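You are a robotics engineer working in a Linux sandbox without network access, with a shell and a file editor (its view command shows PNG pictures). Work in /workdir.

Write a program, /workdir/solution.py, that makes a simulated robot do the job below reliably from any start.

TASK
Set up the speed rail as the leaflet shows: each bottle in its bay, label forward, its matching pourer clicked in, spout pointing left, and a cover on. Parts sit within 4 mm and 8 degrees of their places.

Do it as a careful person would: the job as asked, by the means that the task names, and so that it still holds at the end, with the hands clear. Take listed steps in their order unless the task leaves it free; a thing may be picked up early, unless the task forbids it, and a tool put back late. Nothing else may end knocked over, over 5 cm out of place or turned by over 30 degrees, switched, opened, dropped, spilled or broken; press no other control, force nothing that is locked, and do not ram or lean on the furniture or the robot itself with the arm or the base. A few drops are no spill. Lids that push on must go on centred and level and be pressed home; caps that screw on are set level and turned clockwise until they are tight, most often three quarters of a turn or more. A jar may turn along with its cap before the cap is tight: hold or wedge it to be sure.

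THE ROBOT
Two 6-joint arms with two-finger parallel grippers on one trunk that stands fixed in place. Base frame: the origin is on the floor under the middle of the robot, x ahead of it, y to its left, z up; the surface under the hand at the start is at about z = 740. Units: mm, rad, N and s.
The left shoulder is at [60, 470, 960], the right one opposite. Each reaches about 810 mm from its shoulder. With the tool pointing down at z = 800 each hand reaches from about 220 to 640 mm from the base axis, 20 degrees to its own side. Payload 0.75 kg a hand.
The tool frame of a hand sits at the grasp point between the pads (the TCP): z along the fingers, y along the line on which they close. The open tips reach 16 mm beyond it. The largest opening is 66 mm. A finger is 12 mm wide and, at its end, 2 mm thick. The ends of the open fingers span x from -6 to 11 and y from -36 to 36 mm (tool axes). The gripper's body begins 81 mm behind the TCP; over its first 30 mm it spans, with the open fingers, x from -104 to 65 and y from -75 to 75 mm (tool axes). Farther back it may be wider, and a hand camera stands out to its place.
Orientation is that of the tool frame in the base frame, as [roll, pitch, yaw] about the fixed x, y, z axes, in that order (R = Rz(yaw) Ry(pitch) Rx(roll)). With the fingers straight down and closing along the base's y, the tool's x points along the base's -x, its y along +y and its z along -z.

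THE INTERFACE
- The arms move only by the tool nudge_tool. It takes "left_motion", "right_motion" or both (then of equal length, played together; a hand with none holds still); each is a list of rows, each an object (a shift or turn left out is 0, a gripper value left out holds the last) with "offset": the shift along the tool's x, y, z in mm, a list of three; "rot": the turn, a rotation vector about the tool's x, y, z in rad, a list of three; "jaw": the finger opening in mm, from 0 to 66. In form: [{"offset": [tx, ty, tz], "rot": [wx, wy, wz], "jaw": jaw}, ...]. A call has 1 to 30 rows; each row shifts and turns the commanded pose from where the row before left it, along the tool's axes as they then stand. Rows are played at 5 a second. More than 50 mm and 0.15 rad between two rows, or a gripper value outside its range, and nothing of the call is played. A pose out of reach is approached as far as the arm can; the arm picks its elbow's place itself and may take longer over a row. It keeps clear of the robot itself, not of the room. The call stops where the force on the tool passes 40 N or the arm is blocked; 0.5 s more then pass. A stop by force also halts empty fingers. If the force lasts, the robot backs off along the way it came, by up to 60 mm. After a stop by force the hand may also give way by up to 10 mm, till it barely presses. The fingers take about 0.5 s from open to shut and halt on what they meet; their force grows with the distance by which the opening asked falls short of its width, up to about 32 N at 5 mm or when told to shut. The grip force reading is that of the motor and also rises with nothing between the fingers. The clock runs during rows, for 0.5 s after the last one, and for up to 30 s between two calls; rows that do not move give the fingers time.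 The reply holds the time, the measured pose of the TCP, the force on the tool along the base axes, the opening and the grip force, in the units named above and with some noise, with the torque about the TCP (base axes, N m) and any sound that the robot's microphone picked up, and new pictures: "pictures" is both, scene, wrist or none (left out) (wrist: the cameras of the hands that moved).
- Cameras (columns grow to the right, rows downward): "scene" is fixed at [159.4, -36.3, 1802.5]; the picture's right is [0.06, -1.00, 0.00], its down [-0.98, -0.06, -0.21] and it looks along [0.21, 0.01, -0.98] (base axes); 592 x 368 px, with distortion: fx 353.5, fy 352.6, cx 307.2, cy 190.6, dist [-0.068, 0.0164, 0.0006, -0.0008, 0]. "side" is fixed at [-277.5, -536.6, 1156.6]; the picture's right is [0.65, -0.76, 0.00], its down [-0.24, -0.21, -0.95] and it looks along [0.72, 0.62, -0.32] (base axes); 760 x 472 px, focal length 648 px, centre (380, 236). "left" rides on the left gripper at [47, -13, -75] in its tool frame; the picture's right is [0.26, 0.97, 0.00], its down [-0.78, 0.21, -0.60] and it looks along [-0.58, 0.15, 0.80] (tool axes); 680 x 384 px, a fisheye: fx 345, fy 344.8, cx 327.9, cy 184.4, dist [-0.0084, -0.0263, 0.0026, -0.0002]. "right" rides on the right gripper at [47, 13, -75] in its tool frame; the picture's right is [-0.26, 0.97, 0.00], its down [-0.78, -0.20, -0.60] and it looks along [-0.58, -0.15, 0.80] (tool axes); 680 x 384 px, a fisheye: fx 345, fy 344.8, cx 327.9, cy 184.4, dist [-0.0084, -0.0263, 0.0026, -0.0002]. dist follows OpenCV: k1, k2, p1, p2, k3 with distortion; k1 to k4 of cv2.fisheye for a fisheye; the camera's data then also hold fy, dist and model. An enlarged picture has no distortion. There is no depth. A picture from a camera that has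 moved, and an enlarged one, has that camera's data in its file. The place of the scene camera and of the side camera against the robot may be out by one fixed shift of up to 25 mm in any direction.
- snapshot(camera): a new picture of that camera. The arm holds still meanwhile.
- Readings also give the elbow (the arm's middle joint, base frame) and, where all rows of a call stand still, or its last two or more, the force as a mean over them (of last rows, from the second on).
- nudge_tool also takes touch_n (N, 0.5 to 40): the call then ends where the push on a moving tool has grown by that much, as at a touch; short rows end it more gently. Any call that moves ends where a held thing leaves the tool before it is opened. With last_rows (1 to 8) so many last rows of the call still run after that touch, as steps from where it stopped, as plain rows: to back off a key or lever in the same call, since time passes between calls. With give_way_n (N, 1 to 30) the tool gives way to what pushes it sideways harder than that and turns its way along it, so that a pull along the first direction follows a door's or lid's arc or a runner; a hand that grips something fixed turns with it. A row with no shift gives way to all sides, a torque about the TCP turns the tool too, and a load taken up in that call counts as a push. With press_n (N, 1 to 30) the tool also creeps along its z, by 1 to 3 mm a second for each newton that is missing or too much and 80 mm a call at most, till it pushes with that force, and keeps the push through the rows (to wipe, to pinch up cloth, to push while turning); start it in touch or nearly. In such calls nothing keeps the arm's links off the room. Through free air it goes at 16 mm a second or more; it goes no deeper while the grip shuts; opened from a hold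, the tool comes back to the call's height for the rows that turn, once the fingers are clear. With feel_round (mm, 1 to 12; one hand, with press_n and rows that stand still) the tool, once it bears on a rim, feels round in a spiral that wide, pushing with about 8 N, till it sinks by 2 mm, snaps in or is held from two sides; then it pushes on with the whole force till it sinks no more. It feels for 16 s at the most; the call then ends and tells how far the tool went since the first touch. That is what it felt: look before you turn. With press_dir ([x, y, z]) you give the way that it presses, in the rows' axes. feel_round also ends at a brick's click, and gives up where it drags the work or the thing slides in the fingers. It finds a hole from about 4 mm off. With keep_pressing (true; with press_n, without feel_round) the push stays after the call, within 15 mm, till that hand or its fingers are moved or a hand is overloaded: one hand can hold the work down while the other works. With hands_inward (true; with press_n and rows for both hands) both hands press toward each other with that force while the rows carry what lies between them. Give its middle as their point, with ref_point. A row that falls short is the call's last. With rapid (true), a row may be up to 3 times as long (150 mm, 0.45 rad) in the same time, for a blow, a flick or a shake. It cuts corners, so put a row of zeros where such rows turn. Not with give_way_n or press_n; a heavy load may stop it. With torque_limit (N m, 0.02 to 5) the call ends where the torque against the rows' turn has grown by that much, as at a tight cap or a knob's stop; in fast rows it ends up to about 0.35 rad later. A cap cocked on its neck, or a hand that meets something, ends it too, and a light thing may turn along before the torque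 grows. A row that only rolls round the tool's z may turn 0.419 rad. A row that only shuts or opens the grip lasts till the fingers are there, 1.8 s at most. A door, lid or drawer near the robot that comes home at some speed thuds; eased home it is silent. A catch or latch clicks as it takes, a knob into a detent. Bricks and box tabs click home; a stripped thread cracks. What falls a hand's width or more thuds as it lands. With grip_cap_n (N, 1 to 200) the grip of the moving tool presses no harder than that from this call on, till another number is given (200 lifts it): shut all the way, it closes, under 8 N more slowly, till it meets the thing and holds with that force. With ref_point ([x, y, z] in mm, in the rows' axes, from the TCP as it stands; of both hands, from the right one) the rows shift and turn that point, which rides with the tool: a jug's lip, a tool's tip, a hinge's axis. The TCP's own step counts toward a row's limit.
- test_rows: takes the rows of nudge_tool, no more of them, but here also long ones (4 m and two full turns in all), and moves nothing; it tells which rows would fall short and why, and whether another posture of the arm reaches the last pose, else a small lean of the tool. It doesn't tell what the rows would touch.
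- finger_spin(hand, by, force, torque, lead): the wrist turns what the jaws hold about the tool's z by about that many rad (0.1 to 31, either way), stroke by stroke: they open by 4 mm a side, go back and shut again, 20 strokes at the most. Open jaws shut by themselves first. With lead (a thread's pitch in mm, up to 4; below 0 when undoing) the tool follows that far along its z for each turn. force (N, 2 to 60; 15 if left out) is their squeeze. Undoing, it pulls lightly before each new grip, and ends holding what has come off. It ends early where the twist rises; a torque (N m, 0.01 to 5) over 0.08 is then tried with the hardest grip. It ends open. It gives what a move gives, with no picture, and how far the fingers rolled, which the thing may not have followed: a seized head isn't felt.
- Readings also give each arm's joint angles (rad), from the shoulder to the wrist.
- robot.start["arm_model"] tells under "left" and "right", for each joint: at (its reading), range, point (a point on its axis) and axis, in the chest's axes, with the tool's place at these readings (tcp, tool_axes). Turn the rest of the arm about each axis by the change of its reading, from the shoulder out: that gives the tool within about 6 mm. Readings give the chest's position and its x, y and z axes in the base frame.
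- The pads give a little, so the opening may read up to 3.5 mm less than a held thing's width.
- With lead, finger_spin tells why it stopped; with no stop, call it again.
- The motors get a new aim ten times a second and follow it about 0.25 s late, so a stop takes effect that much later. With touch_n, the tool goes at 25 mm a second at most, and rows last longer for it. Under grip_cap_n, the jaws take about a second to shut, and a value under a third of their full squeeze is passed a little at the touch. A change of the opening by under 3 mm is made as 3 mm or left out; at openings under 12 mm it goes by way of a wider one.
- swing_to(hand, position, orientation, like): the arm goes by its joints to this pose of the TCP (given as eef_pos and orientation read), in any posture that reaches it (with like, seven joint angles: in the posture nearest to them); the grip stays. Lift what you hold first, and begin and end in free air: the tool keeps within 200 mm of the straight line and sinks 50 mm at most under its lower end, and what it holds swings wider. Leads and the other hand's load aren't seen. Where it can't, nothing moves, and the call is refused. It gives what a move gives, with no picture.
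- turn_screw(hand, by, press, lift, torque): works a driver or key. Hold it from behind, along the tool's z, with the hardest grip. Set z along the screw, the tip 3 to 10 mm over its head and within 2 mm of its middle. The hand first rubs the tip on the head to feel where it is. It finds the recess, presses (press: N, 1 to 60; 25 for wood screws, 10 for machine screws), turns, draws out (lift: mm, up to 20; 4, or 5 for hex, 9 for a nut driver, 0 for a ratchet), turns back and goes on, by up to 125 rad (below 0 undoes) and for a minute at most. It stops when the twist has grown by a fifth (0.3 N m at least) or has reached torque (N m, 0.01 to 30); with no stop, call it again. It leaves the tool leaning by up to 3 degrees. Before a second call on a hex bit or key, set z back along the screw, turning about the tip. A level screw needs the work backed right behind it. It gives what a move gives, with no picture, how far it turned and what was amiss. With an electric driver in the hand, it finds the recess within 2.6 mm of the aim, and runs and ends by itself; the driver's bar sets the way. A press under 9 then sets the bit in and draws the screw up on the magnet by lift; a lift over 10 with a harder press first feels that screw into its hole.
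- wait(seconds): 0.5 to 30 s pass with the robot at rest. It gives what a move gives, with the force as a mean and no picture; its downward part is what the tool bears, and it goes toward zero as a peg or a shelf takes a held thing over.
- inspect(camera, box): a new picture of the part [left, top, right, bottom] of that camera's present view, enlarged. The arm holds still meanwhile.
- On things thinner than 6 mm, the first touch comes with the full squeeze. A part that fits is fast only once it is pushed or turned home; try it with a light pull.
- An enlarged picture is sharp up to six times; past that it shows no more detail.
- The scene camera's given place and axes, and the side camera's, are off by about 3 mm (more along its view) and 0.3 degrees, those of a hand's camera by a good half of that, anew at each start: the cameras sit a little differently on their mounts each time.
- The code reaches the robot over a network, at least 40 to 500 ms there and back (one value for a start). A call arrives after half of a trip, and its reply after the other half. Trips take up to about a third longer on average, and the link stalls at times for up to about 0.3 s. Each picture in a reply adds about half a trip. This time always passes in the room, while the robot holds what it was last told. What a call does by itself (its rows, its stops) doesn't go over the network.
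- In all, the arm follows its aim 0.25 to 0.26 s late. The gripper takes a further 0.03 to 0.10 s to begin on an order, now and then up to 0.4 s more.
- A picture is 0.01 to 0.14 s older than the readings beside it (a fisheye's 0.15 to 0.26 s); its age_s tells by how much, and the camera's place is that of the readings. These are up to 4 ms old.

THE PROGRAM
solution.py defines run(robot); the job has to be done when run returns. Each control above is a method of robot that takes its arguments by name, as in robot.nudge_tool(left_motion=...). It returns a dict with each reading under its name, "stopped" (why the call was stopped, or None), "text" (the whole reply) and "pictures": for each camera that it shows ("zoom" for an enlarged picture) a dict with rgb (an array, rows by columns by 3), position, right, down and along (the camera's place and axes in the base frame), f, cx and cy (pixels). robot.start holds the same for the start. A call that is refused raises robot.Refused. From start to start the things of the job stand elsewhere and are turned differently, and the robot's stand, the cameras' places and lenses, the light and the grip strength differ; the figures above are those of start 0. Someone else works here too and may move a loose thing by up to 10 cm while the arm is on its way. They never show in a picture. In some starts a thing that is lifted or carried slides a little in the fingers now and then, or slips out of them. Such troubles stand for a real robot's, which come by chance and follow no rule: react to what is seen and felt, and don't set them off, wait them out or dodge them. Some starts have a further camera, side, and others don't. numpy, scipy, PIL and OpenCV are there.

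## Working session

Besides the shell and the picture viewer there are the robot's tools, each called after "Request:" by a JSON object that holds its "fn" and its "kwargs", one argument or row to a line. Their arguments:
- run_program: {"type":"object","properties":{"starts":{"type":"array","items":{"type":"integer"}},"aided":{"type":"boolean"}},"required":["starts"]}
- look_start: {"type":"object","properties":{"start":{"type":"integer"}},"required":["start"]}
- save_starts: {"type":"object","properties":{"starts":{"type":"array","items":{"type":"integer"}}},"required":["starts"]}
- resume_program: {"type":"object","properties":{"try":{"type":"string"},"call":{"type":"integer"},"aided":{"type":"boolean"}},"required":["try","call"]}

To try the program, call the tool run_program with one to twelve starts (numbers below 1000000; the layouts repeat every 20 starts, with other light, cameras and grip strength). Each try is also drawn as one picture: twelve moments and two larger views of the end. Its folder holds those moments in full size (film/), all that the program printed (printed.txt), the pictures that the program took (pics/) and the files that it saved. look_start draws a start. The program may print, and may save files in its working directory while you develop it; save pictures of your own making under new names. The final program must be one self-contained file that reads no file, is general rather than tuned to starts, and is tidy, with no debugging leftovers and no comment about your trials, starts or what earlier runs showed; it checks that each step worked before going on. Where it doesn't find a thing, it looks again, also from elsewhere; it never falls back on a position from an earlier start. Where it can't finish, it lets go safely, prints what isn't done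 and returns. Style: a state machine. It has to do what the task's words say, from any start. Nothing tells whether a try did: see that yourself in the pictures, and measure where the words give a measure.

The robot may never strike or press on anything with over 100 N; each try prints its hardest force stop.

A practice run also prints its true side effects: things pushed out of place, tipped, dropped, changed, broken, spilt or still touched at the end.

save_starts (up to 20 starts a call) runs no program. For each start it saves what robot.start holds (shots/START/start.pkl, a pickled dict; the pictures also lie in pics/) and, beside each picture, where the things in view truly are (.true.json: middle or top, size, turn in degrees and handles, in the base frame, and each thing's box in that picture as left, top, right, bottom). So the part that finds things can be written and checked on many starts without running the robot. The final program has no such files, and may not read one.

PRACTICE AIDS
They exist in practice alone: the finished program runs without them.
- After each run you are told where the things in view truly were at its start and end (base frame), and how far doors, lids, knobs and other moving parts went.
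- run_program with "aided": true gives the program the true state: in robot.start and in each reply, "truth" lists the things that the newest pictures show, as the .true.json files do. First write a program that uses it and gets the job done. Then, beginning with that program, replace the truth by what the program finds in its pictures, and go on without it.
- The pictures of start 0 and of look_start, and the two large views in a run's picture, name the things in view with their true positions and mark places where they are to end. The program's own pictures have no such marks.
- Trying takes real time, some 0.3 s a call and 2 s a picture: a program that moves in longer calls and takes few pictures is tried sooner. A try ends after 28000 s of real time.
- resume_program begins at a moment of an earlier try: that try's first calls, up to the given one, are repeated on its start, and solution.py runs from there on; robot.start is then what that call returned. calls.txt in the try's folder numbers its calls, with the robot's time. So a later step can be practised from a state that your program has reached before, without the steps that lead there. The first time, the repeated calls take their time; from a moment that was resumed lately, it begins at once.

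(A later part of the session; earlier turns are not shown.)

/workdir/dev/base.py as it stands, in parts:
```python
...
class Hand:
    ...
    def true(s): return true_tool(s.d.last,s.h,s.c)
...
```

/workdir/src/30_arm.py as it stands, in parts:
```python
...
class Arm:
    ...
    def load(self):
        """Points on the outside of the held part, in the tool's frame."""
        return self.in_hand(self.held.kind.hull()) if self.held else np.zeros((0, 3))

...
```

Request:
{"fn": "run_program", "kwargs": {
  "starts": [30,31,32,33,34,35]
}}

```text
start 30: the program ran to its end; ended at 1252 s after 1001 calls; force stops 0; side effects: none; picture: runs/039_start30/film.png
truly, at the start (base frame, mm): gin batch bottle middle [518.0, -294.0, 820.0], turned -173.0 degrees; dust cover middle [237.0, 6.0, 771.0], turned 98.0 degrees; rum batch bottle middle [376.0, 370.0, 820.0], turned -54.0 degrees; dust cover middle [311.0, -118.0, 771.0], turned 55.0 degrees; lime batch bottle middle [419.0, -281.0, 820.0], turned 92.0 degrees; dust cover middle [231.0, -190.0, 771.0], turned 117.0 degrees; syrup batch bottle middle [483.0, 341.0, 820.0], turned 6.0 degrees; dust cover middle [233.0, -104.0, 771.0], turned 87.0 degrees; berry batch bottle middle [257.0, 347.0, 820.0], turned 90.0 degrees; dust cover middle [354.0, -272.0, 771.0], turned 107.0 degrees; blue pourer middle [325.0, 162.0, 789.0], turned -69.0 degrees; red pourer middle [310.0, 59.0, 789.0], turned -149.0 degrees; green pourer middle [341.0, 265.0, 789.0], turned -24.0 degrees; yellow pourer middle [333.0, 214.0, 789.0], turned -99.0 degrees; purple pourer middle [318.0, 111.0, 789.0], turned -119.0 degrees; pourer block middle [325.0, 162.0, 756.0], turned -99.0 degrees
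truly, at the end (base frame, mm): gin batch bottle middle [462.0, 211.0, 824.0], turned -90.0 degrees; dust cover middle [461.0, 211.0, 938.0], turned 129.0 degrees; rum batch bottle middle [461.0, 125.0, 824.0], turned -90.0 degrees; dust cover middle [462.0, 39.0, 938.0], turned 56.0 degrees; lime batch bottle middle [461.0, 39.0, 824.0], turned -90.0 degrees; dust cover middle [461.0, -43.0, 938.0], turned 36.0 degrees; syrup batch bottle middle [462.0, -43.0, 824.0], turned -90.0 degrees; dust cover middle [461.0, 125.0, 938.0], turned 127.0 degrees; berry batch bottle middle [462.0, -130.0, 824.0], turned -92.0 degrees; dust cover middle [462.0, -130.0, 938.0], turned 78.0 degrees; blue pourer middle [462.0, 211.0, 921.0], turned -91.0 degrees; red pourer middle [461.0, 125.0, 921.0], turned -90.0 degrees; green pourer middle [461.0, 39.0, 921.0], turned -89.0 degrees; yellow pourer middle [462.0, -43.0, 921.0], turned -89.0 degrees; purple pourer middle [462.0, -130.0, 921.0], turned -90.0 degrees; ice strainer middle [250.0, 650.0, 765.0], turned 90.0 degrees

start 31: the program ran to its end; ended at 1325 s after 1105 calls; force stops 0; side effects: none; picture: runs/039_start31/film.png
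truly, at the start (base frame, mm): gin batch bottle middle [541.0, -219.0, 820.0], turned 121.0 degrees; dust cover middle [413.0, 56.0, 771.0], turned 40.0 degrees; rum batch bottle middle [416.0, 346.0, 820.0], turned 11.0 degrees; dust cover middle [406.0, -76.0, 771.0], turned -177.0 degrees; lime batch bottle middle [415.0, -176.0, 820.0], turned -109.0 degrees; dust cover middle [278.0, -58.0, 771.0], turned 84.0 degrees; syrup batch bottle middle [648.0, 387.0, 820.0], turned 177.0 degrees; dust cover middle [257.0, -138.0, 771.0], turned 80.0 degrees; berry batch bottle middle [295.0, 412.0, 820.0], turned -24.0 degrees; dust cover middle [345.0, -242.0, 771.0], turned 92.0 degrees; blue pourer middle [290.0, 210.0, 789.0], turned -51.0 degrees; red pourer middle [307.0, 107.0, 789.0], turned -131.0 degrees; green pourer middle [274.0, 313.0, 789.0], turned -6.0 degrees; yellow pourer middle [282.0, 261.0, 789.0], turned -81.0 degrees; purple pourer middle [299.0, 158.0, 789.0], turned -101.0 degrees; pourer block middle [290.0, 210.0, 756.0], turned -81.0 degrees
truly, at the end (base frame, mm): gin batch bottle middle [511.0, 259.0, 824.0], turned -90.0 degrees; dust cover middle [511.0, 258.0, 938.0], turned 40.0 degrees; rum batch bottle middle [512.0, 176.0, 824.0], turned -90.0 degrees; dust cover middle [510.0, 89.0, 938.0], turned -147.0 degrees; lime batch bottle middle [511.0, 89.0, 824.0], turned -90.0 degrees; dust cover middle [511.0, 177.0, 938.0], turned 114.0 degrees; syrup batch bottle middle [510.0, 7.0, 824.0], turned -90.0 degrees; dust cover middle [509.0, 7.0, 938.0], turned 161.0 degrees; berry batch bottle middle [512.0, -81.0, 824.0], turned -90.0 degrees; dust cover middle [512.0, -82.0, 938.0], turned 32.0 degrees; blue pourer middle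 [511.0, 259.0, 921.0], turned -89.0 degrees; red pourer middle [512.0, 176.0, 921.0], turned -89.0 degrees; green pourer middle [511.0, 89.0, 921.0], turned -89.0 degrees; yellow pourer middle [510.0, 7.0, 921.0], turned -89.0 degrees; purple pourer middle [512.0, -81.0, 921.0], turned -89.0 degrees; ice strainer middle [300.0, 700.0, 765.0], turned 90.0 degrees

start 32: the program ran to its end; ended at 1225 s after 980 calls; force stops 0; side effects: none; picture: runs/039_start32/film.png
truly, at the start (base frame, mm): gin batch bottle middle [504.0, -364.0, 820.0], turned -110.0 degrees; dust cover middle [327.0, -63.0, 771.0], turned -143.0 degrees; rum batch bottle middle [357.0, 214.0, 820.0], turned 128.0 degrees; dust cover middle [324.0, -130.0, 771.0], turned -123.0 degrees; lime batch bottle middle [414.0, -372.0, 820.0], turned 149.0 degrees; dust cover middle [228.0, -197.0, 771.0], turned 103.0 degrees; syrup batch bottle middle [450.0, 238.0, 820.0], turned 116.0 degrees; dust cover middle [289.0, -220.0, 771.0], turned 169.0 degrees; berry batch bottle middle [268.0, 273.0, 820.0], turned -7.0 degrees; dust cover middle [366.0, -275.0, 771.0], turned 109.0 degrees; blue pourer middle [231.0, -10.0, 789.0], turned -58.0 degrees; red pourer middle [235.0, -114.0, 789.0], turned -138.0 degrees; green pourer middle [227.0, 94.0, 789.0], turned -13.0 degrees; yellow pourer middle [229.0, 42.0, 789.0], turned -88.0 degrees; purple pourer middle [233.0, -62.0, 789.0], turned -108.0 degrees; pourer block middle [231.0, -10.0, 756.0], turned -88.0 degrees
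truly, at the end (base frame, mm): gin batch bottle middle [461.0, 110.0, 824.0], turned -91.0 degrees; dust cover middle [461.0, 110.0, 938.0], turned -143.0 degrees; rum batch bottle middle [462.0, 25.0, 824.0], turned -90.0 degrees; dust cover middle [461.0, 25.0, 938.0], turned -72.0 degrees; lime batch bottle middle [461.0, -58.0, 824.0], turned -88.0 degrees; dust cover middle [460.0, -58.0, 938.0], turned 16.0 degrees; syrup batch bottle middle [462.0, -145.0, 824.0], turned -90.0 degrees; dust cover middle [462.0, -145.0, 938.0], turned -159.0 degrees; berry batch bottle middle [462.0, -228.0, 824.0], turned -90.0 degrees; dust cover middle [463.0, -228.0, 938.0], turned 109.0 degrees; blue pourer middle [461.0, 110.0, 921.0], turned -90.0 degrees; red pourer middle [462.0, 25.0, 921.0], turned -90.0 degrees; green pourer middle [461.0, -58.0, 921.0], turned -92.0 degrees; yellow pourer middle [462.0, -145.0, 921.0], turned -91.0 degrees; purple pourer middle [462.0, -228.0, 921.0], turned -92.0 degrees; valve block middle [230.0, 730.0, 750.0], turned -90.0 degrees

start 33: the program ran to its end; ended at 1267 s after 1089 calls; force stops 0; side effects: none; picture: runs/039_start33/film.png
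truly, at the start (base frame, mm): gin batch bottle middle [558.0, -228.0, 820.0], turned 43.0 degrees; dust cover middle [459.0, 18.0, 771.0], turned 119.0 degrees; rum batch bottle middle [496.0, 387.0, 820.0], turned 159.0 degrees; dust cover middle [464.0, -144.0, 771.0], turned 80.0 degrees; lime batch bottle middle [434.0, -228.0, 820.0], turned 16.0 degrees; dust cover middle [353.0, -19.0, 771.0], turned 54.0 degrees; syrup batch bottle middle [529.0, 489.0, 820.0], turned 17.0 degrees; dust cover middle [357.0, -146.0, 771.0], turned 73.0 degrees; berry batch bottle middle [404.0, 393.0, 820.0], turned -62.0 degrees; dust cover middle [347.0, -213.0, 771.0], turned 121.0 degrees; blue pourer middle [393.0, 205.0, 789.0], turned -77.0 degrees; red pourer middle [363.0, 106.0, 789.0], turned -157.0 degrees; green pourer middle [424.0, 305.0, 789.0], turned -32.0 degrees; yellow pourer middle [408.0, 255.0, 789.0], turned -107.0 degrees; purple pourer middle [378.0, 156.0, 789.0], turned -127.0 degrees; pourer block middle [393.0, 205.0, 756.0], turned -107.0 degrees
truly, at the end (base frame, mm): gin batch bottle middle [562.0, 260.0, 824.0], turned -89.0 degrees; dust cover middle [563.0, 260.0, 938.0], turned 119.0 degrees; rum batch bottle middle [561.0, 177.0, 824.0], turned -90.0 degrees; dust cover middle [561.0, 89.0, 938.0], turned 79.0 degrees; lime batch bottle middle [562.0, 89.0, 824.0], turned -90.0 degrees; dust cover middle [560.0, 177.0, 938.0], turned 52.0 degrees; syrup batch bottle middle [558.0, 6.0, 824.0], turned -91.0 degrees; dust cover middle [557.0, 7.0, 938.0], turned 134.0 degrees; berry batch bottle middle [562.0, -80.0, 824.0], turned -93.0 degrees; dust cover middle [562.0, -80.0, 938.0], turned 180.0 degrees; blue pourer middle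 [562.0, 260.0, 921.0], turned -90.0 degrees; red pourer middle [561.0, 177.0, 921.0], turned -91.0 degrees; green pourer middle [562.0, 89.0, 921.0], turned -90.0 degrees; yellow pourer middle [558.0, 6.0, 921.0], turned -91.0 degrees; purple pourer middle [562.0, -80.0, 921.0], turned -89.0 degrees; ice strainer middle [350.0, 700.0, 765.0], turned 90.0 degrees

start 34: the program ran to its end; ended at 1338 s after 1059 calls; force stops 0; side effects: none; picture: runs/039_start34/film.png
truly, at the start (base frame, mm): gin batch bottle middle [466.0, -255.0, 820.0], turned 169.0 degrees; dust cover middle [317.0, -85.0, 771.0], turned 103.0 degrees; rum batch bottle middle [453.0, 305.0, 820.0], turned 128.0 degrees; dust cover middle [394.0, -149.0, 771.0], turned 81.0 degrees; lime batch bottle middle [436.0, -336.0, 820.0], turned -3.0 degrees; dust cover middle [325.0, -142.0, 771.0], turned 96.0 degrees; syrup batch bottle middle [595.0, 249.0, 820.0], turned -97.0 degrees; dust cover middle [389.0, -213.0, 771.0], turned 21.0 degrees; berry batch bottle middle [314.0, 338.0, 820.0], turned 133.0 degrees; dust cover middle [322.0, -317.0, 771.0], turned 23.0 degrees; blue pourer middle [356.0, 85.0, 789.0], turned -84.0 degrees; red pourer middle [313.0, -9.0, 789.0], turned -164.0 degrees; green pourer middle [398.0, 180.0, 789.0], turned -39.0 degrees; yellow pourer middle [377.0, 133.0, 789.0], turned -114.0 degrees; purple pourer middle [334.0, 38.0, 789.0], turned -134.0 degrees; pourer block middle [356.0, 85.0, 756.0], turned -114.0 degrees
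truly, at the end (base frame, mm): gin batch bottle middle [510.0, 160.0, 824.0], turned -91.0 degrees; dust cover middle [509.0, 161.0, 938.0], turned 123.0 degrees; rum batch bottle middle [509.0, 76.0, 824.0], turned -90.0 degrees; dust cover middle [509.0, -12.0, 938.0], turned 111.0 degrees; lime batch bottle middle [509.0, -12.0, 824.0], turned -90.0 degrees; dust cover middle [508.0, 77.0, 938.0], turned 139.0 degrees; syrup batch bottle middle [511.0, -94.0, 824.0], turned -88.0 degrees; dust cover middle [510.0, -95.0, 938.0], turned -39.0 degrees; berry batch bottle middle [511.0, -178.0, 824.0], turned -90.0 degrees; dust cover middle [511.0, -179.0, 938.0], turned -17.0 degrees; blue pourer middle [510.0, 160.0, 921.0], turned -91.0 degrees; red pourer middle [509.0, 76.0, 921.0], turned -89.0 degrees; green pourer middle [509.0, -12.0, 921.0], turned -90.0 degrees; yellow pourer middle [511.0, -94.0, 921.0], turned -91.0 degrees; purple pourer middle [511.0, -178.0, 921.0], turned -91.0 degrees; ice strainer middle [300.0, 600.0, 765.0], turned 90.0 degrees

start 35: the program ran to its end; ended at 1238 s after 1032 calls; force stops 0; side effects: none; picture: runs/039_start35/film.png
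truly, at the start (base frame, mm): gin batch bottle middle [600.0, -284.0, 820.0], turned -87.0 degrees; dust cover middle [366.0, -51.0, 771.0], turned 127.0 degrees; rum batch bottle middle [415.0, 303.0, 820.0], turned 25.0 degrees; dust cover middle [421.0, -159.0, 771.0], turned -74.0 degrees; lime batch bottle middle [398.0, -317.0, 820.0], turned 37.0 degrees; dust cover middle [279.0, -188.0, 771.0], turned 34.0 degrees; syrup batch bottle middle [587.0, 303.0, 820.0], turned 136.0 degrees; dust cover middle [410.0, -232.0, 771.0], turned 66.0 degrees; berry batch bottle middle [297.0, 287.0, 820.0], turned -54.0 degrees; dust cover middle [315.0, -331.0, 771.0], turned -45.0 degrees; blue pourer middle [292.0, 82.0, 789.0], turned -55.0 degrees; red pourer middle [300.0, -22.0, 789.0], turned -135.0 degrees; green pourer middle [283.0, 186.0, 789.0], turned -10.0 degrees; yellow pourer middle [288.0, 134.0, 789.0], turned -85.0 degrees; purple pourer middle [296.0, 30.0, 789.0], turned -105.0 degrees; pourer block middle [292.0, 82.0, 756.0], turned -85.0 degrees
truly, at the end (base frame, mm): gin batch bottle middle [512.0, 162.0, 824.0], turned -91.0 degrees; dust cover middle [512.0, 162.0, 938.0], turned 126.0 degrees; rum batch bottle middle [509.0, 76.0, 824.0], turned -92.0 degrees; dust cover middle [509.0, 76.0, 938.0], turned -55.0 degrees; lime batch bottle middle [511.0, -12.0, 824.0], turned -92.0 degrees; dust cover middle [511.0, -12.0, 938.0], turned -68.0 degrees; syrup batch bottle middle [512.0, -92.0, 824.0], turned -91.0 degrees; dust cover middle [511.0, -93.0, 938.0], turned 6.0 degrees; berry batch bottle middle [512.0, -180.0, 824.0], turned -90.0 degrees; dust cover middle [512.0, -181.0, 938.0], turned -84.0 degrees; blue pourer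 middle [512.0, 162.0, 921.0], turned -92.0 degrees; red pourer middle [509.0, 76.0, 921.0], turned -92.0 degrees; green pourer middle [511.0, -12.0, 921.0], turned -92.0 degrees; yellow pourer middle [512.0, -92.0, 921.0], turned -89.0 degrees; purple pourer middle [512.0, -180.0, 921.0], turned -90.0 degrees; ice strainer middle [300.0, 600.0, 765.0], turned 90.0 degrees
```

```bash
cd /workdir; cp solution.py dev/final_v1.py; rm -rf dev/src_v6; cp -r src dev/src_v6; python3 -c "
import cv2
im=cv2.imread('runs/039_start33/film.png'); cv2.imwrite('dev/a.png',im[600:,:640])"; ls runs/039_start33/pics | tail -14
```

```text
993_zoom.json
993_zoom.png
994_zoom.json
994_zoom.png
995_zoom.json
995_zoom.png
996_zoom.json
996_zoom.png
997_zoom.json
997_zoom.png
998_zoom.json
998_zoom.png
999_zoom.json
999_zoom.png
```

View /workdir/dev/a.png

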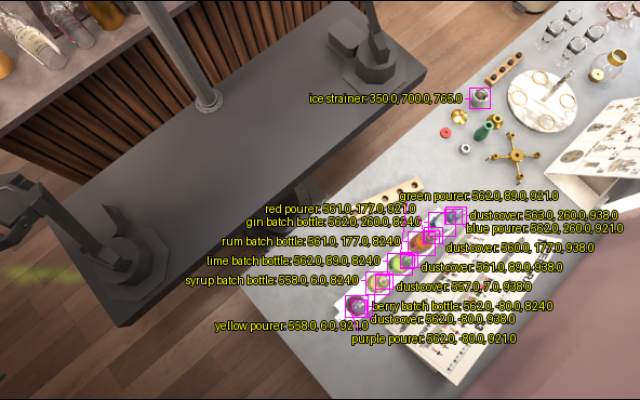

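Request:
{"fn": "run_program", "kwargs": {
  "starts": [36,37,38,49,50,51]
}}

```text
start 36: the program ran to its end; ended at 1566 s after 1042 calls; force stops 0; side effects: none; picture: runs/040_start36/film.png
truly, at the start (base frame, mm): gin batch bottle middle [675.0, -374.0, 820.0], turned 87.0 degrees; dust cover middle [445.0, -34.0, 771.0], turned 114.0 degrees; rum batch bottle middle [450.0, 158.0, 820.0], turned -165.0 degrees; dust cover middle [455.0, -202.0, 771.0], turned 111.0 degrees; lime batch bottle middle [498.0, -331.0, 820.0], turned 134.0 degrees; dust cover middle [347.0, -124.0, 771.0], turned 90.0 degrees; syrup batch bottle middle [547.0, 281.0, 820.0], turned -177.0 degrees; dust cover middle [349.0, -244.0, 771.0], turned -66.0 degrees; berry batch bottle middle [378.0, 255.0, 820.0], turned -90.0 degrees; dust cover middle [413.0, -313.0, 771.0], turned 102.0 degrees; blue pourer middle [328.0, 47.0, 789.0], turned -56.0 degrees; red pourer middle [335.0, -56.0, 789.0], turned -136.0 degrees; green pourer middle [321.0, 151.0, 789.0], turned -11.0 degrees; yellow pourer middle [324.0, 99.0, 789.0], turned -86.0 degrees; purple pourer middle [331.0, -5.0, 789.0], turned -106.0 degrees; pourer block middle [328.0, 47.0, 756.0], turned -86.0 degrees
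truly, at the end (base frame, mm): gin batch bottle middle [562.0, 112.0, 824.0], turned -90.0 degrees; dust cover middle [562.0, 113.0, 938.0], turned 143.0 degrees; rum batch bottle middle [560.0, 26.0, 824.0], turned -91.0 degrees; dust cover middle [557.0, -61.0, 938.0], turned 150.0 degrees; lime batch bottle middle [558.0, -61.0, 824.0], turned -90.0 degrees; dust cover middle [560.0, 26.0, 938.0], turned 90.0 degrees; syrup batch bottle middle [562.0, -144.0, 824.0], turned -91.0 degrees; dust cover middle [562.0, -143.0, 938.0], turned -8.0 degrees; berry batch bottle middle [560.0, -233.0, 824.0], turned -90.0 degrees; dust cover middle [560.0, -233.0, 938.0], turned 52.0 degrees; blue pourer middle [562.0, 112.0, 921.0], turned -91.0 degrees; red pourer middle [560.0, 26.0, 921.0], turned -89.0 degrees; green pourer middle [558.0, -61.0, 921.0], turned -93.0 degrees; yellow pourer middle [562.0, -144.0, 921.0], turned -90.0 degrees; purple pourer middle [560.0, -233.0, 921.0], turned -91.0 degrees; valve block middle [330.0, 730.0, 750.0], turned -90.0 degrees
pick: the rum cover is not where it was

start 37: the program ran to its end; ended at 1416 s after 1110 calls; force stops 0; side effects: none; picture: runs/040_start37/film.png
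truly, at the start (base frame, mm): gin batch bottle middle [572.0, -345.0, 820.0], turned -89.0 degrees; dust cover middle [428.0, 51.0, 771.0], turned 75.0 degrees; rum batch bottle middle [418.0, 265.0, 820.0], turned 28.0 degrees; dust cover middle [418.0, -238.0, 771.0], turned 71.0 degrees; lime batch bottle middle [428.0, -334.0, 820.0], turned 33.0 degrees; dust cover middle [271.0, -177.0, 771.0], turned 114.0 degrees; syrup batch bottle middle [562.0, 370.0, 820.0], turned -145.0 degrees; dust cover middle [291.0, -252.0, 771.0], turned 110.0 degrees; berry batch bottle middle [282.0, 335.0, 820.0], turned 162.0 degrees; dust cover middle [260.0, -343.0, 771.0], turned 108.0 degrees; blue pourer middle [293.0, 137.0, 789.0], turned -51.0 degrees; red pourer middle [309.0, 34.0, 789.0], turned -131.0 degrees; green pourer middle [277.0, 239.0, 789.0], turned -6.0 degrees; yellow pourer middle [285.0, 188.0, 789.0], turned -81.0 degrees; purple pourer middle [301.0, 85.0, 789.0], turned -101.0 degrees; pourer block middle [293.0, 137.0, 756.0], turned -81.0 degrees
truly, at the end (base frame, mm): gin batch bottle middle [508.0, 161.0, 824.0], turned -91.0 degrees; dust cover middle [509.0, 161.0, 938.0], turned 75.0 degrees; rum batch bottle middle [509.0, 76.0, 824.0], turned -91.0 degrees; dust cover middle [509.0, -11.0, 938.0], turned 132.0 degrees; lime batch bottle middle [510.0, -11.0, 824.0], turned -93.0 degrees; dust cover middle [508.0, 77.0, 938.0], turned 147.0 degrees; syrup batch bottle middle [512.0, -94.0, 824.0], turned -89.0 degrees; dust cover middle [513.0, -94.0, 938.0], turned -170.0 degrees; berry batch bottle middle [513.0, -179.0, 824.0], turned -93.0 degrees; dust cover middle [513.0, -178.0, 938.0], turned 45.0 degrees; blue pourer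 middle [508.0, 161.0, 921.0], turned -88.0 degrees; red pourer middle [509.0, 76.0, 921.0], turned -89.0 degrees; green pourer middle [510.0, -11.0, 921.0], turned -90.0 degrees; yellow pourer middle [512.0, -94.0, 921.0], turned -92.0 degrees; purple pourer middle [513.0, -179.0, 921.0], turned -91.0 degrees; ice strainer middle [300.0, 600.0, 765.0], turned 90.0 degrees
pick: stopped in row 6 (right hand): the held thing left the tool; the commanded pose is now the measured one

start 38: the program ran to its end; ended at 1234 s after 999 calls; force stops 0; side effects: none; picture: runs/040_start38/film.png
truly, at the start (base frame, mm): gin batch bottle middle [599.0, -319.0, 820.0], turned 63.0 degrees; dust cover middle [467.0, -6.0, 771.0], turned 110.0 degrees; rum batch bottle middle [461.0, 107.0, 820.0], turned -106.0 degrees; dust cover middle [436.0, -102.0, 771.0], turned 169.0 degrees; lime batch bottle middle [445.0, -351.0, 820.0], turned -75.0 degrees; dust cover middle [432.0, -179.0, 771.0], turned 96.0 degrees; syrup batch bottle middle [527.0, 291.0, 820.0], turned -149.0 degrees; dust cover middle [342.0, -195.0, 771.0], turned 164.0 degrees; berry batch bottle middle [428.0, 282.0, 820.0], turned 17.0 degrees; dust cover middle [372.0, -298.0, 771.0], turned -149.0 degrees; blue pourer middle [316.0, 35.0, 789.0], turned -63.0 degrees; red pourer middle [311.0, -69.0, 789.0], turned -143.0 degrees; green pourer middle [321.0, 139.0, 789.0], turned -18.0 degrees; yellow pourer middle [318.0, 87.0, 789.0], turned -93.0 degrees; purple pourer middle [314.0, -17.0, 789.0], turned -113.0 degrees; pourer block middle [316.0, 35.0, 756.0], turned -93.0 degrees
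truly, at the end (base frame, mm): gin batch bottle middle [561.0, 111.0, 824.0], turned -90.0 degrees; dust cover middle [560.0, 111.0, 938.0], turned 109.0 degrees; rum batch bottle middle [560.0, 28.0, 824.0], turned -92.0 degrees; dust cover middle [561.0, 27.0, 938.0], turned 179.0 degrees; lime batch bottle middle [562.0, -60.0, 824.0], turned -89.0 degrees; dust cover middle [562.0, -60.0, 938.0], turned 132.0 degrees; syrup batch bottle middle [562.0, -144.0, 824.0], turned -91.0 degrees; dust cover middle [563.0, -144.0, 938.0], turned -145.0 degrees; berry batch bottle middle [560.0, -230.0, 824.0], turned -90.0 degrees; dust cover middle [559.0, -230.0, 938.0], turned -97.0 degrees; blue pourer middle [561.0, 111.0, 921.0], turned -90.0 degrees; red pourer middle [560.0, 28.0, 921.0], turned -90.0 degrees; green pourer middle [562.0, -60.0, 921.0], turned -92.0 degrees; yellow pourer middle [562.0, -144.0, 921.0], turned -91.0 degrees; purple pourer middle [560.0, -230.0, 921.0], turned -91.0 degrees; valve block middle [330.0, 730.0, 750.0], turned -90.0 degrees

start 49: the program ran to its end; ended at 1412 s after 1022 calls; force stops 0; side effects: none; picture: runs/040_start49/film.png
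truly, at the start (base frame, mm): gin batch bottle middle [608.0, -285.0, 820.0], turned -75.0 degrees; dust cover middle [323.0, -64.0, 771.0], turned 88.0 degrees; rum batch bottle middle [411.0, 319.0, 820.0], turned -154.0 degrees; dust cover middle [388.0, -77.0, 771.0], turned 16.0 degrees; lime batch bottle middle [483.0, -247.0, 820.0], turned -2.0 degrees; dust cover middle [266.0, -62.0, 771.0], turned 57.0 degrees; syrup batch bottle middle [704.0, 420.0, 820.0], turned -99.0 degrees; dust cover middle [317.0, -222.0, 771.0], turned 69.0 degrees; berry batch bottle middle [316.0, 394.0, 820.0], turned 128.0 degrees; dust cover middle [391.0, -261.0, 771.0], turned 118.0 degrees; blue pourer middle [322.0, 130.0, 789.0], turned -37.0 degrees; red pourer middle [362.0, 34.0, 789.0], turned -117.0 degrees; green pourer middle [282.0, 226.0, 789.0], turned 8.0 degrees; yellow pourer middle [302.0, 178.0, 789.0], turned -67.0 degrees; purple pourer middle [342.0, 82.0, 789.0], turned -87.0 degrees; pourer block middle [322.0, 130.0, 756.0], turned -67.0 degrees
truly, at the end (base frame, mm): gin batch bottle middle [511.0, 210.0, 824.0], turned -90.0 degrees; dust cover middle [511.0, 127.0, 938.0], turned 88.0 degrees; rum batch bottle middle [511.0, 126.0, 824.0], turned -90.0 degrees; dust cover middle [511.0, 41.0, 938.0], turned 48.0 degrees; lime batch bottle middle [512.0, 41.0, 824.0], turned -90.0 degrees; dust cover middle [511.0, 210.0, 938.0], turned 58.0 degrees; syrup batch bottle middle [512.0, -44.0, 824.0], turned -88.0 degrees; dust cover middle [512.0, -43.0, 938.0], turned 118.0 degrees; berry batch bottle middle [511.0, -128.0, 824.0], turned -91.0 degrees; dust cover middle [511.0, -128.0, 938.0], turned 66.0 degrees; blue pourer middle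 [511.0, 210.0, 921.0], turned -90.0 degrees; red pourer middle [511.0, 126.0, 921.0], turned -91.0 degrees; green pourer middle [512.0, 41.0, 921.0], turned -91.0 degrees; yellow pourer middle [512.0, -44.0, 921.0], turned -93.0 degrees; purple pourer middle [511.0, -128.0, 921.0], turned -90.0 degrees; ice strainer middle [300.0, 650.0, 765.0], turned 90.0 degrees
check: the syrup bottle does not sit right yet
check: the syrup pourer does not sit right yet

start 50: the program ran to its end; ended at 1496 s after 1028 calls; force stops 0; side effects: none; picture: runs/040_start50/film.png
truly, at the start (base frame, mm): gin batch bottle middle [518.0, -294.0, 820.0], turned -173.0 degrees; dust cover middle [237.0, 6.0, 771.0], turned 98.0 degrees; rum batch bottle middle [377.0, 370.0, 820.0], turned -54.0 degrees; dust cover middle [311.0, -118.0, 771.0], turned 55.0 degrees; lime batch bottle middle [419.0, -281.0, 820.0], turned 92.0 degrees; dust cover middle [231.0, -190.0, 771.0], turned 117.0 degrees; syrup batch bottle middle [484.0, 341.0, 820.0], turned 6.0 degrees; dust cover middle [233.0, -104.0, 771.0], turned 87.0 degrees; berry batch bottle middle [258.0, 347.0, 820.0], turned 90.0 degrees; dust cover middle [354.0, -272.0, 771.0], turned 107.0 degrees; blue pourer middle [325.0, 162.0, 789.0], turned -69.0 degrees; red pourer middle [310.0, 59.0, 789.0], turned -149.0 degrees; green pourer middle [341.0, 265.0, 789.0], turned -24.0 degrees; yellow pourer middle [333.0, 213.0, 789.0], turned -99.0 degrees; purple pourer middle [318.0, 111.0, 789.0], turned -119.0 degrees; pourer block middle [325.0, 162.0, 756.0], turned -99.0 degrees
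truly, at the end (base frame, mm): gin batch bottle middle [461.0, 209.0, 824.0], turned -90.0 degrees; dust cover middle [461.0, 209.0, 938.0], turned 139.0 degrees; rum batch bottle middle [460.0, 124.0, 824.0], turned -90.0 degrees; dust cover middle [459.0, 38.0, 938.0], turned 55.0 degrees; lime batch bottle middle [459.0, 38.0, 824.0], turned -90.0 degrees; dust cover middle [459.0, -44.0, 938.0], turned 29.0 degrees; syrup batch bottle middle [460.0, -44.0, 824.0], turned -91.0 degrees; dust cover middle [460.0, 125.0, 938.0], turned 137.0 degrees; berry batch bottle middle [462.0, -129.0, 824.0], turned -90.0 degrees; dust cover middle [463.0, -129.0, 938.0], turned 79.0 degrees; blue pourer middle [461.0, 209.0, 921.0], turned -90.0 degrees; red pourer middle [460.0, 124.0, 921.0], turned -91.0 degrees; green pourer middle [459.0, 38.0, 921.0], turned -89.0 degrees; yellow pourer middle [460.0, -44.0, 921.0], turned -92.0 degrees; purple pourer middle [462.0, -129.0, 921.0], turned -89.0 degrees; ice strainer middle [250.0, 650.0, 765.0], turned 90.0 degrees

start 51: the program ran to its end; ended at 1487 s after 1077 calls; force stops 0; side effects: none; picture: runs/040_start51/film.png
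truly, at the start (base frame, mm): gin batch bottle middle [541.0, -219.0, 820.0], turned 121.0 degrees; dust cover middle [413.0, 56.0, 771.0], turned 40.0 degrees; rum batch bottle middle [416.0, 346.0, 820.0], turned 11.0 degrees; dust cover middle [406.0, -76.0, 771.0], turned -177.0 degrees; lime batch bottle middle [415.0, -175.0, 820.0], turned -109.0 degrees; dust cover middle [278.0, -57.0, 771.0], turned 84.0 degrees; syrup batch bottle middle [648.0, 387.0, 820.0], turned 177.0 degrees; dust cover middle [257.0, -138.0, 771.0], turned 80.0 degrees; berry batch bottle middle [294.0, 412.0, 820.0], turned -24.0 degrees; dust cover middle [345.0, -242.0, 771.0], turned 92.0 degrees; blue pourer middle [290.0, 210.0, 789.0], turned -51.0 degrees; red pourer middle [307.0, 107.0, 789.0], turned -131.0 degrees; green pourer middle [274.0, 313.0, 789.0], turned -6.0 degrees; yellow pourer middle [282.0, 261.0, 789.0], turned -81.0 degrees; purple pourer middle [299.0, 159.0, 789.0], turned -101.0 degrees; pourer block middle [290.0, 210.0, 756.0], turned -81.0 degrees
truly, at the end (base frame, mm): gin batch bottle middle [510.0, 260.0, 824.0], turned -90.0 degrees; dust cover middle [510.0, 260.0, 938.0], turned 41.0 degrees; rum batch bottle middle [510.0, 175.0, 824.0], turned -90.0 degrees; dust cover middle [511.0, 90.0, 938.0], turned -156.0 degrees; lime batch bottle middle [511.0, 90.0, 824.0], turned -89.0 degrees; dust cover middle [510.0, 175.0, 938.0], turned 83.0 degrees; syrup batch bottle middle [511.0, 5.0, 824.0], turned -90.0 degrees; dust cover middle [511.0, 5.0, 938.0], turned 150.0 degrees; berry batch bottle middle [512.0, -81.0, 824.0], turned -90.0 degrees; dust cover middle [513.0, -82.0, 938.0], turned 32.0 degrees; blue pourer middle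 [510.0, 260.0, 921.0], turned -90.0 degrees; red pourer middle [510.0, 175.0, 921.0], turned -88.0 degrees; green pourer middle [511.0, 90.0, 921.0], turned -89.0 degrees; yellow pourer middle [511.0, 5.0, 921.0], turned -89.0 degrees; purple pourer middle [512.0, -81.0, 921.0], turned -89.0 degrees; ice strainer middle [300.0, 700.0, 765.0], turned 90.0 degrees
pick: the rum cover is not where it was
```

```bash
cd /workdir; ls runs/040_start36 start0 start0/pics; python3 - <<'E'
import json,glob
d=json.load(open(sorted(glob.glob('/workdir/shots/0/pics/*scene*.true.json'))[0]))
d=d if isinstance(d,list) else d.get('things',d)
print([ (t['name']) for t in d][:40]); print(set(k for t in d for k in t))
E
head -c 600 runs/040_start36/printed.txt; tail -2 runs/040_start36/calls.txt | cut -c1-300
```

```text
runs/040_start36:
calls.txt
film
film.png
pics
printed.txt
solution.py

start0:
pics

start0/pics:
000_left.json
000_left.png
000_right.json
000_right.png
000_scene.json
000_scene.png
000_side.json
000_side.png
['gin batch bottle', 'dust cover', 'rum batch bottle', 'dust cover', 'lime batch bottle', 'dust cover', 'syrup batch bottle', 'dust cover', 'berry batch bottle', 'dust cover', 'blue pourer', 'red pourer', 'green pourer', 'yellow pourer', 'purple pourer', 'pourer block']
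{'foot_top_z', 'box', 'centre', 'size', 'name', 'tilt', 'yaw'}
pick: the rum cover is not where it was
1041 1564.8 s inspect
1042 1565.3 s inspect
```

View /workdir/start0/pics/000_scene.png

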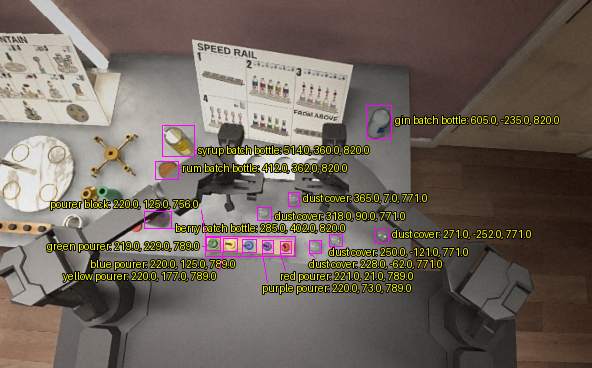

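```bash
cd /workdir && cmp solution.py dev/final_v1.py && echo same && python3 -m py_compile solution.py && echo compiles && wc -l solution.py && grep -nE "truth|open\(|pickle|imwrite|\.save\(|np\.load|start [0-9]+|TODO|DEBUG|debug" solution.py | head -20; ls
```

```text
same
compiles
1947 solution.py
__pycache__
dev
pics
runs
shots
solution.py
src
start0
```

```bash
cd /workdir && ls -d tries/* runs/* try* 2>/dev/null | tail -30; grep -n "#" solution.py | head -80
```

```text
runs/031_start3
runs/032_start3
runs/033_start3
runs/034_start6
runs/035_start6
runs/036_start40
runs/036_start41
runs/036_start42
runs/036_start43
runs/036_start45
runs/036_start47
runs/037_start43
runs/038_start24
runs/038_start25
runs/038_start26
runs/038_start27
runs/038_start28
runs/038_start29
runs/039_start30
runs/039_start31
runs/039_start32
runs/039_start33
runs/039_start34
runs/039_start35
runs/040_start36
runs/040_start37
runs/040_start38
runs/040_start49
runs/040_start50
runs/040_start51
28:# ------------------------------------------------------------------ geometry
121:# -------------------------------------------------------------------- vision
380:# --------------------------------------------------------------------- parts
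384:DRINKS = ("gin", "rum", "lime", "syrup", "berry")   # the bays from left to right
498:    in_grip = [0.002] * 3   # the doubt about its turn in a sound grip
607:                      [(7, 2, -9), (17, 7, -24)], [(18, -12, -6), (2, -13, 11)]]) / 100   # liquid and label
697:        self.pose = None          # None while it is not found
698:        self.doubt = math.pi      # about its heading
700:        self.checks = 0           # how often it was checked in its place
715:# ---------------------------------------------------------------------- arms
721:JOINT_STIFFNESS = np.array([43.0, 265.0, 227.0, 10.4, 37.0, 10.4])   # N m / rad
722:JOINT_LOAD = np.array([0.0, 11.0, 7.0, 0.0, 1.0, 0.0])   # N at the hand's middle, as which each joint sags
723:JOINT_FRICTION = np.array([2.5, 2.5, 3.0, 5.0, 3.5, 3.5]) / 1000   # rad, and half of the sag on top
780:        self.errors = np.zeros(12)   # six joint offsets, then a twist of the camera's mount
781:        self.drift = np.zeros(6)     # which way each joint was last driven, from -1 to 1
782:        self.lag = np.zeros(6)       # added to the joints' aims for what their model leaves out
783:        self.held = self.in_hand = None   # the part in the hand, and its pose in the tool's frame
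791:    # kinematics
837:    # readings
846:        weights = np.array([1, 1, 1, 200, 200, 200])   # the pose reads finer than the angles do
889:    # moves
995:# --------------------------------------------------------------- calibration
1006:        self.errors = np.zeros(len(self.DOUBT))   # rail, scene camera, each arm
1079:# ----------------------------------------------------------------- the bench
1081:DECK = (-126, 0, 0, 300, 900, 0, 845)   # the robot's own deck and arm bases, as solids
1110:    LEVEL = [10, 10, 0.3, 0.003, 0.003, 0.05]   # the doubt about something that stands on the table
1116:        self.false_alarms = []   # places where a closer look did not bear out a find
1147:                  slab(self.rail, 0, 930, 400, 500, TABLE + 110)]   # the last is the set next door
1168:    # looking from above
1304:# ------------------------------------------------------------------ planning
1405:        centres, radii = np.r_[centres, rough - BACK_OFF * UP], np.r_[radii, rough_radii]   # there, and backed off
1444:        self.seated = None   # the tool's pose with the part set down
1512:        legs = (costs[:, None, :, None] + costs[:, :, SHIFTED]).min((2, 4)) + turning   # from, to, turn
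1514:            legs[0] = NO_WAY   # once in its bottle, it stays there
1517:        rest = np.full((len(stations), len(HEADINGS)), NO_WAY)   # by station and turn so far
1542:# ------------------------------------------------------------------- the job
1544:PATIENCE = 220   # states without progress before giving up; a trouble counts as twelve
1555:        self.shunned = []   # arms and tool poses that gave trouble
1564:    # getting about
1592:    # looking with a hand
1633:    # states
1888:            for end, in_bay in ((move.origin, move.from_bay), (move.target, move.to_bay)):   # it may have fallen into its place
1929:        state, effort = self.prepare, collections.Counter()   # by the number of parts done
1937:            except Exception as trouble:   # a step that failed, a refused call or a fit that broke down
```

```bash
cd /workdir && for d in runs/039_* runs/040_*; do echo "== $d"; cat $d/printed.txt | tail -8; done; ls runs/040_start51
```

```text
== runs/039_start30
== runs/039_start31
== runs/039_start32
== runs/039_start33
== runs/039_start34
== runs/039_start35
== runs/040_start36
pick: the rum cover is not where it was
== runs/040_start37
pick: stopped in row 6 (right hand): the held thing left the tool; the commanded pose is now the measured one
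== runs/040_start38
== runs/040_start49
check: the syrup bottle does not sit right yet
check: the syrup pourer does not sit right yet
== runs/040_start50
== runs/040_start51
pick: the rum cover is not where it was
calls.txt
film
film.png
pics
printed.txt
solution.py
```

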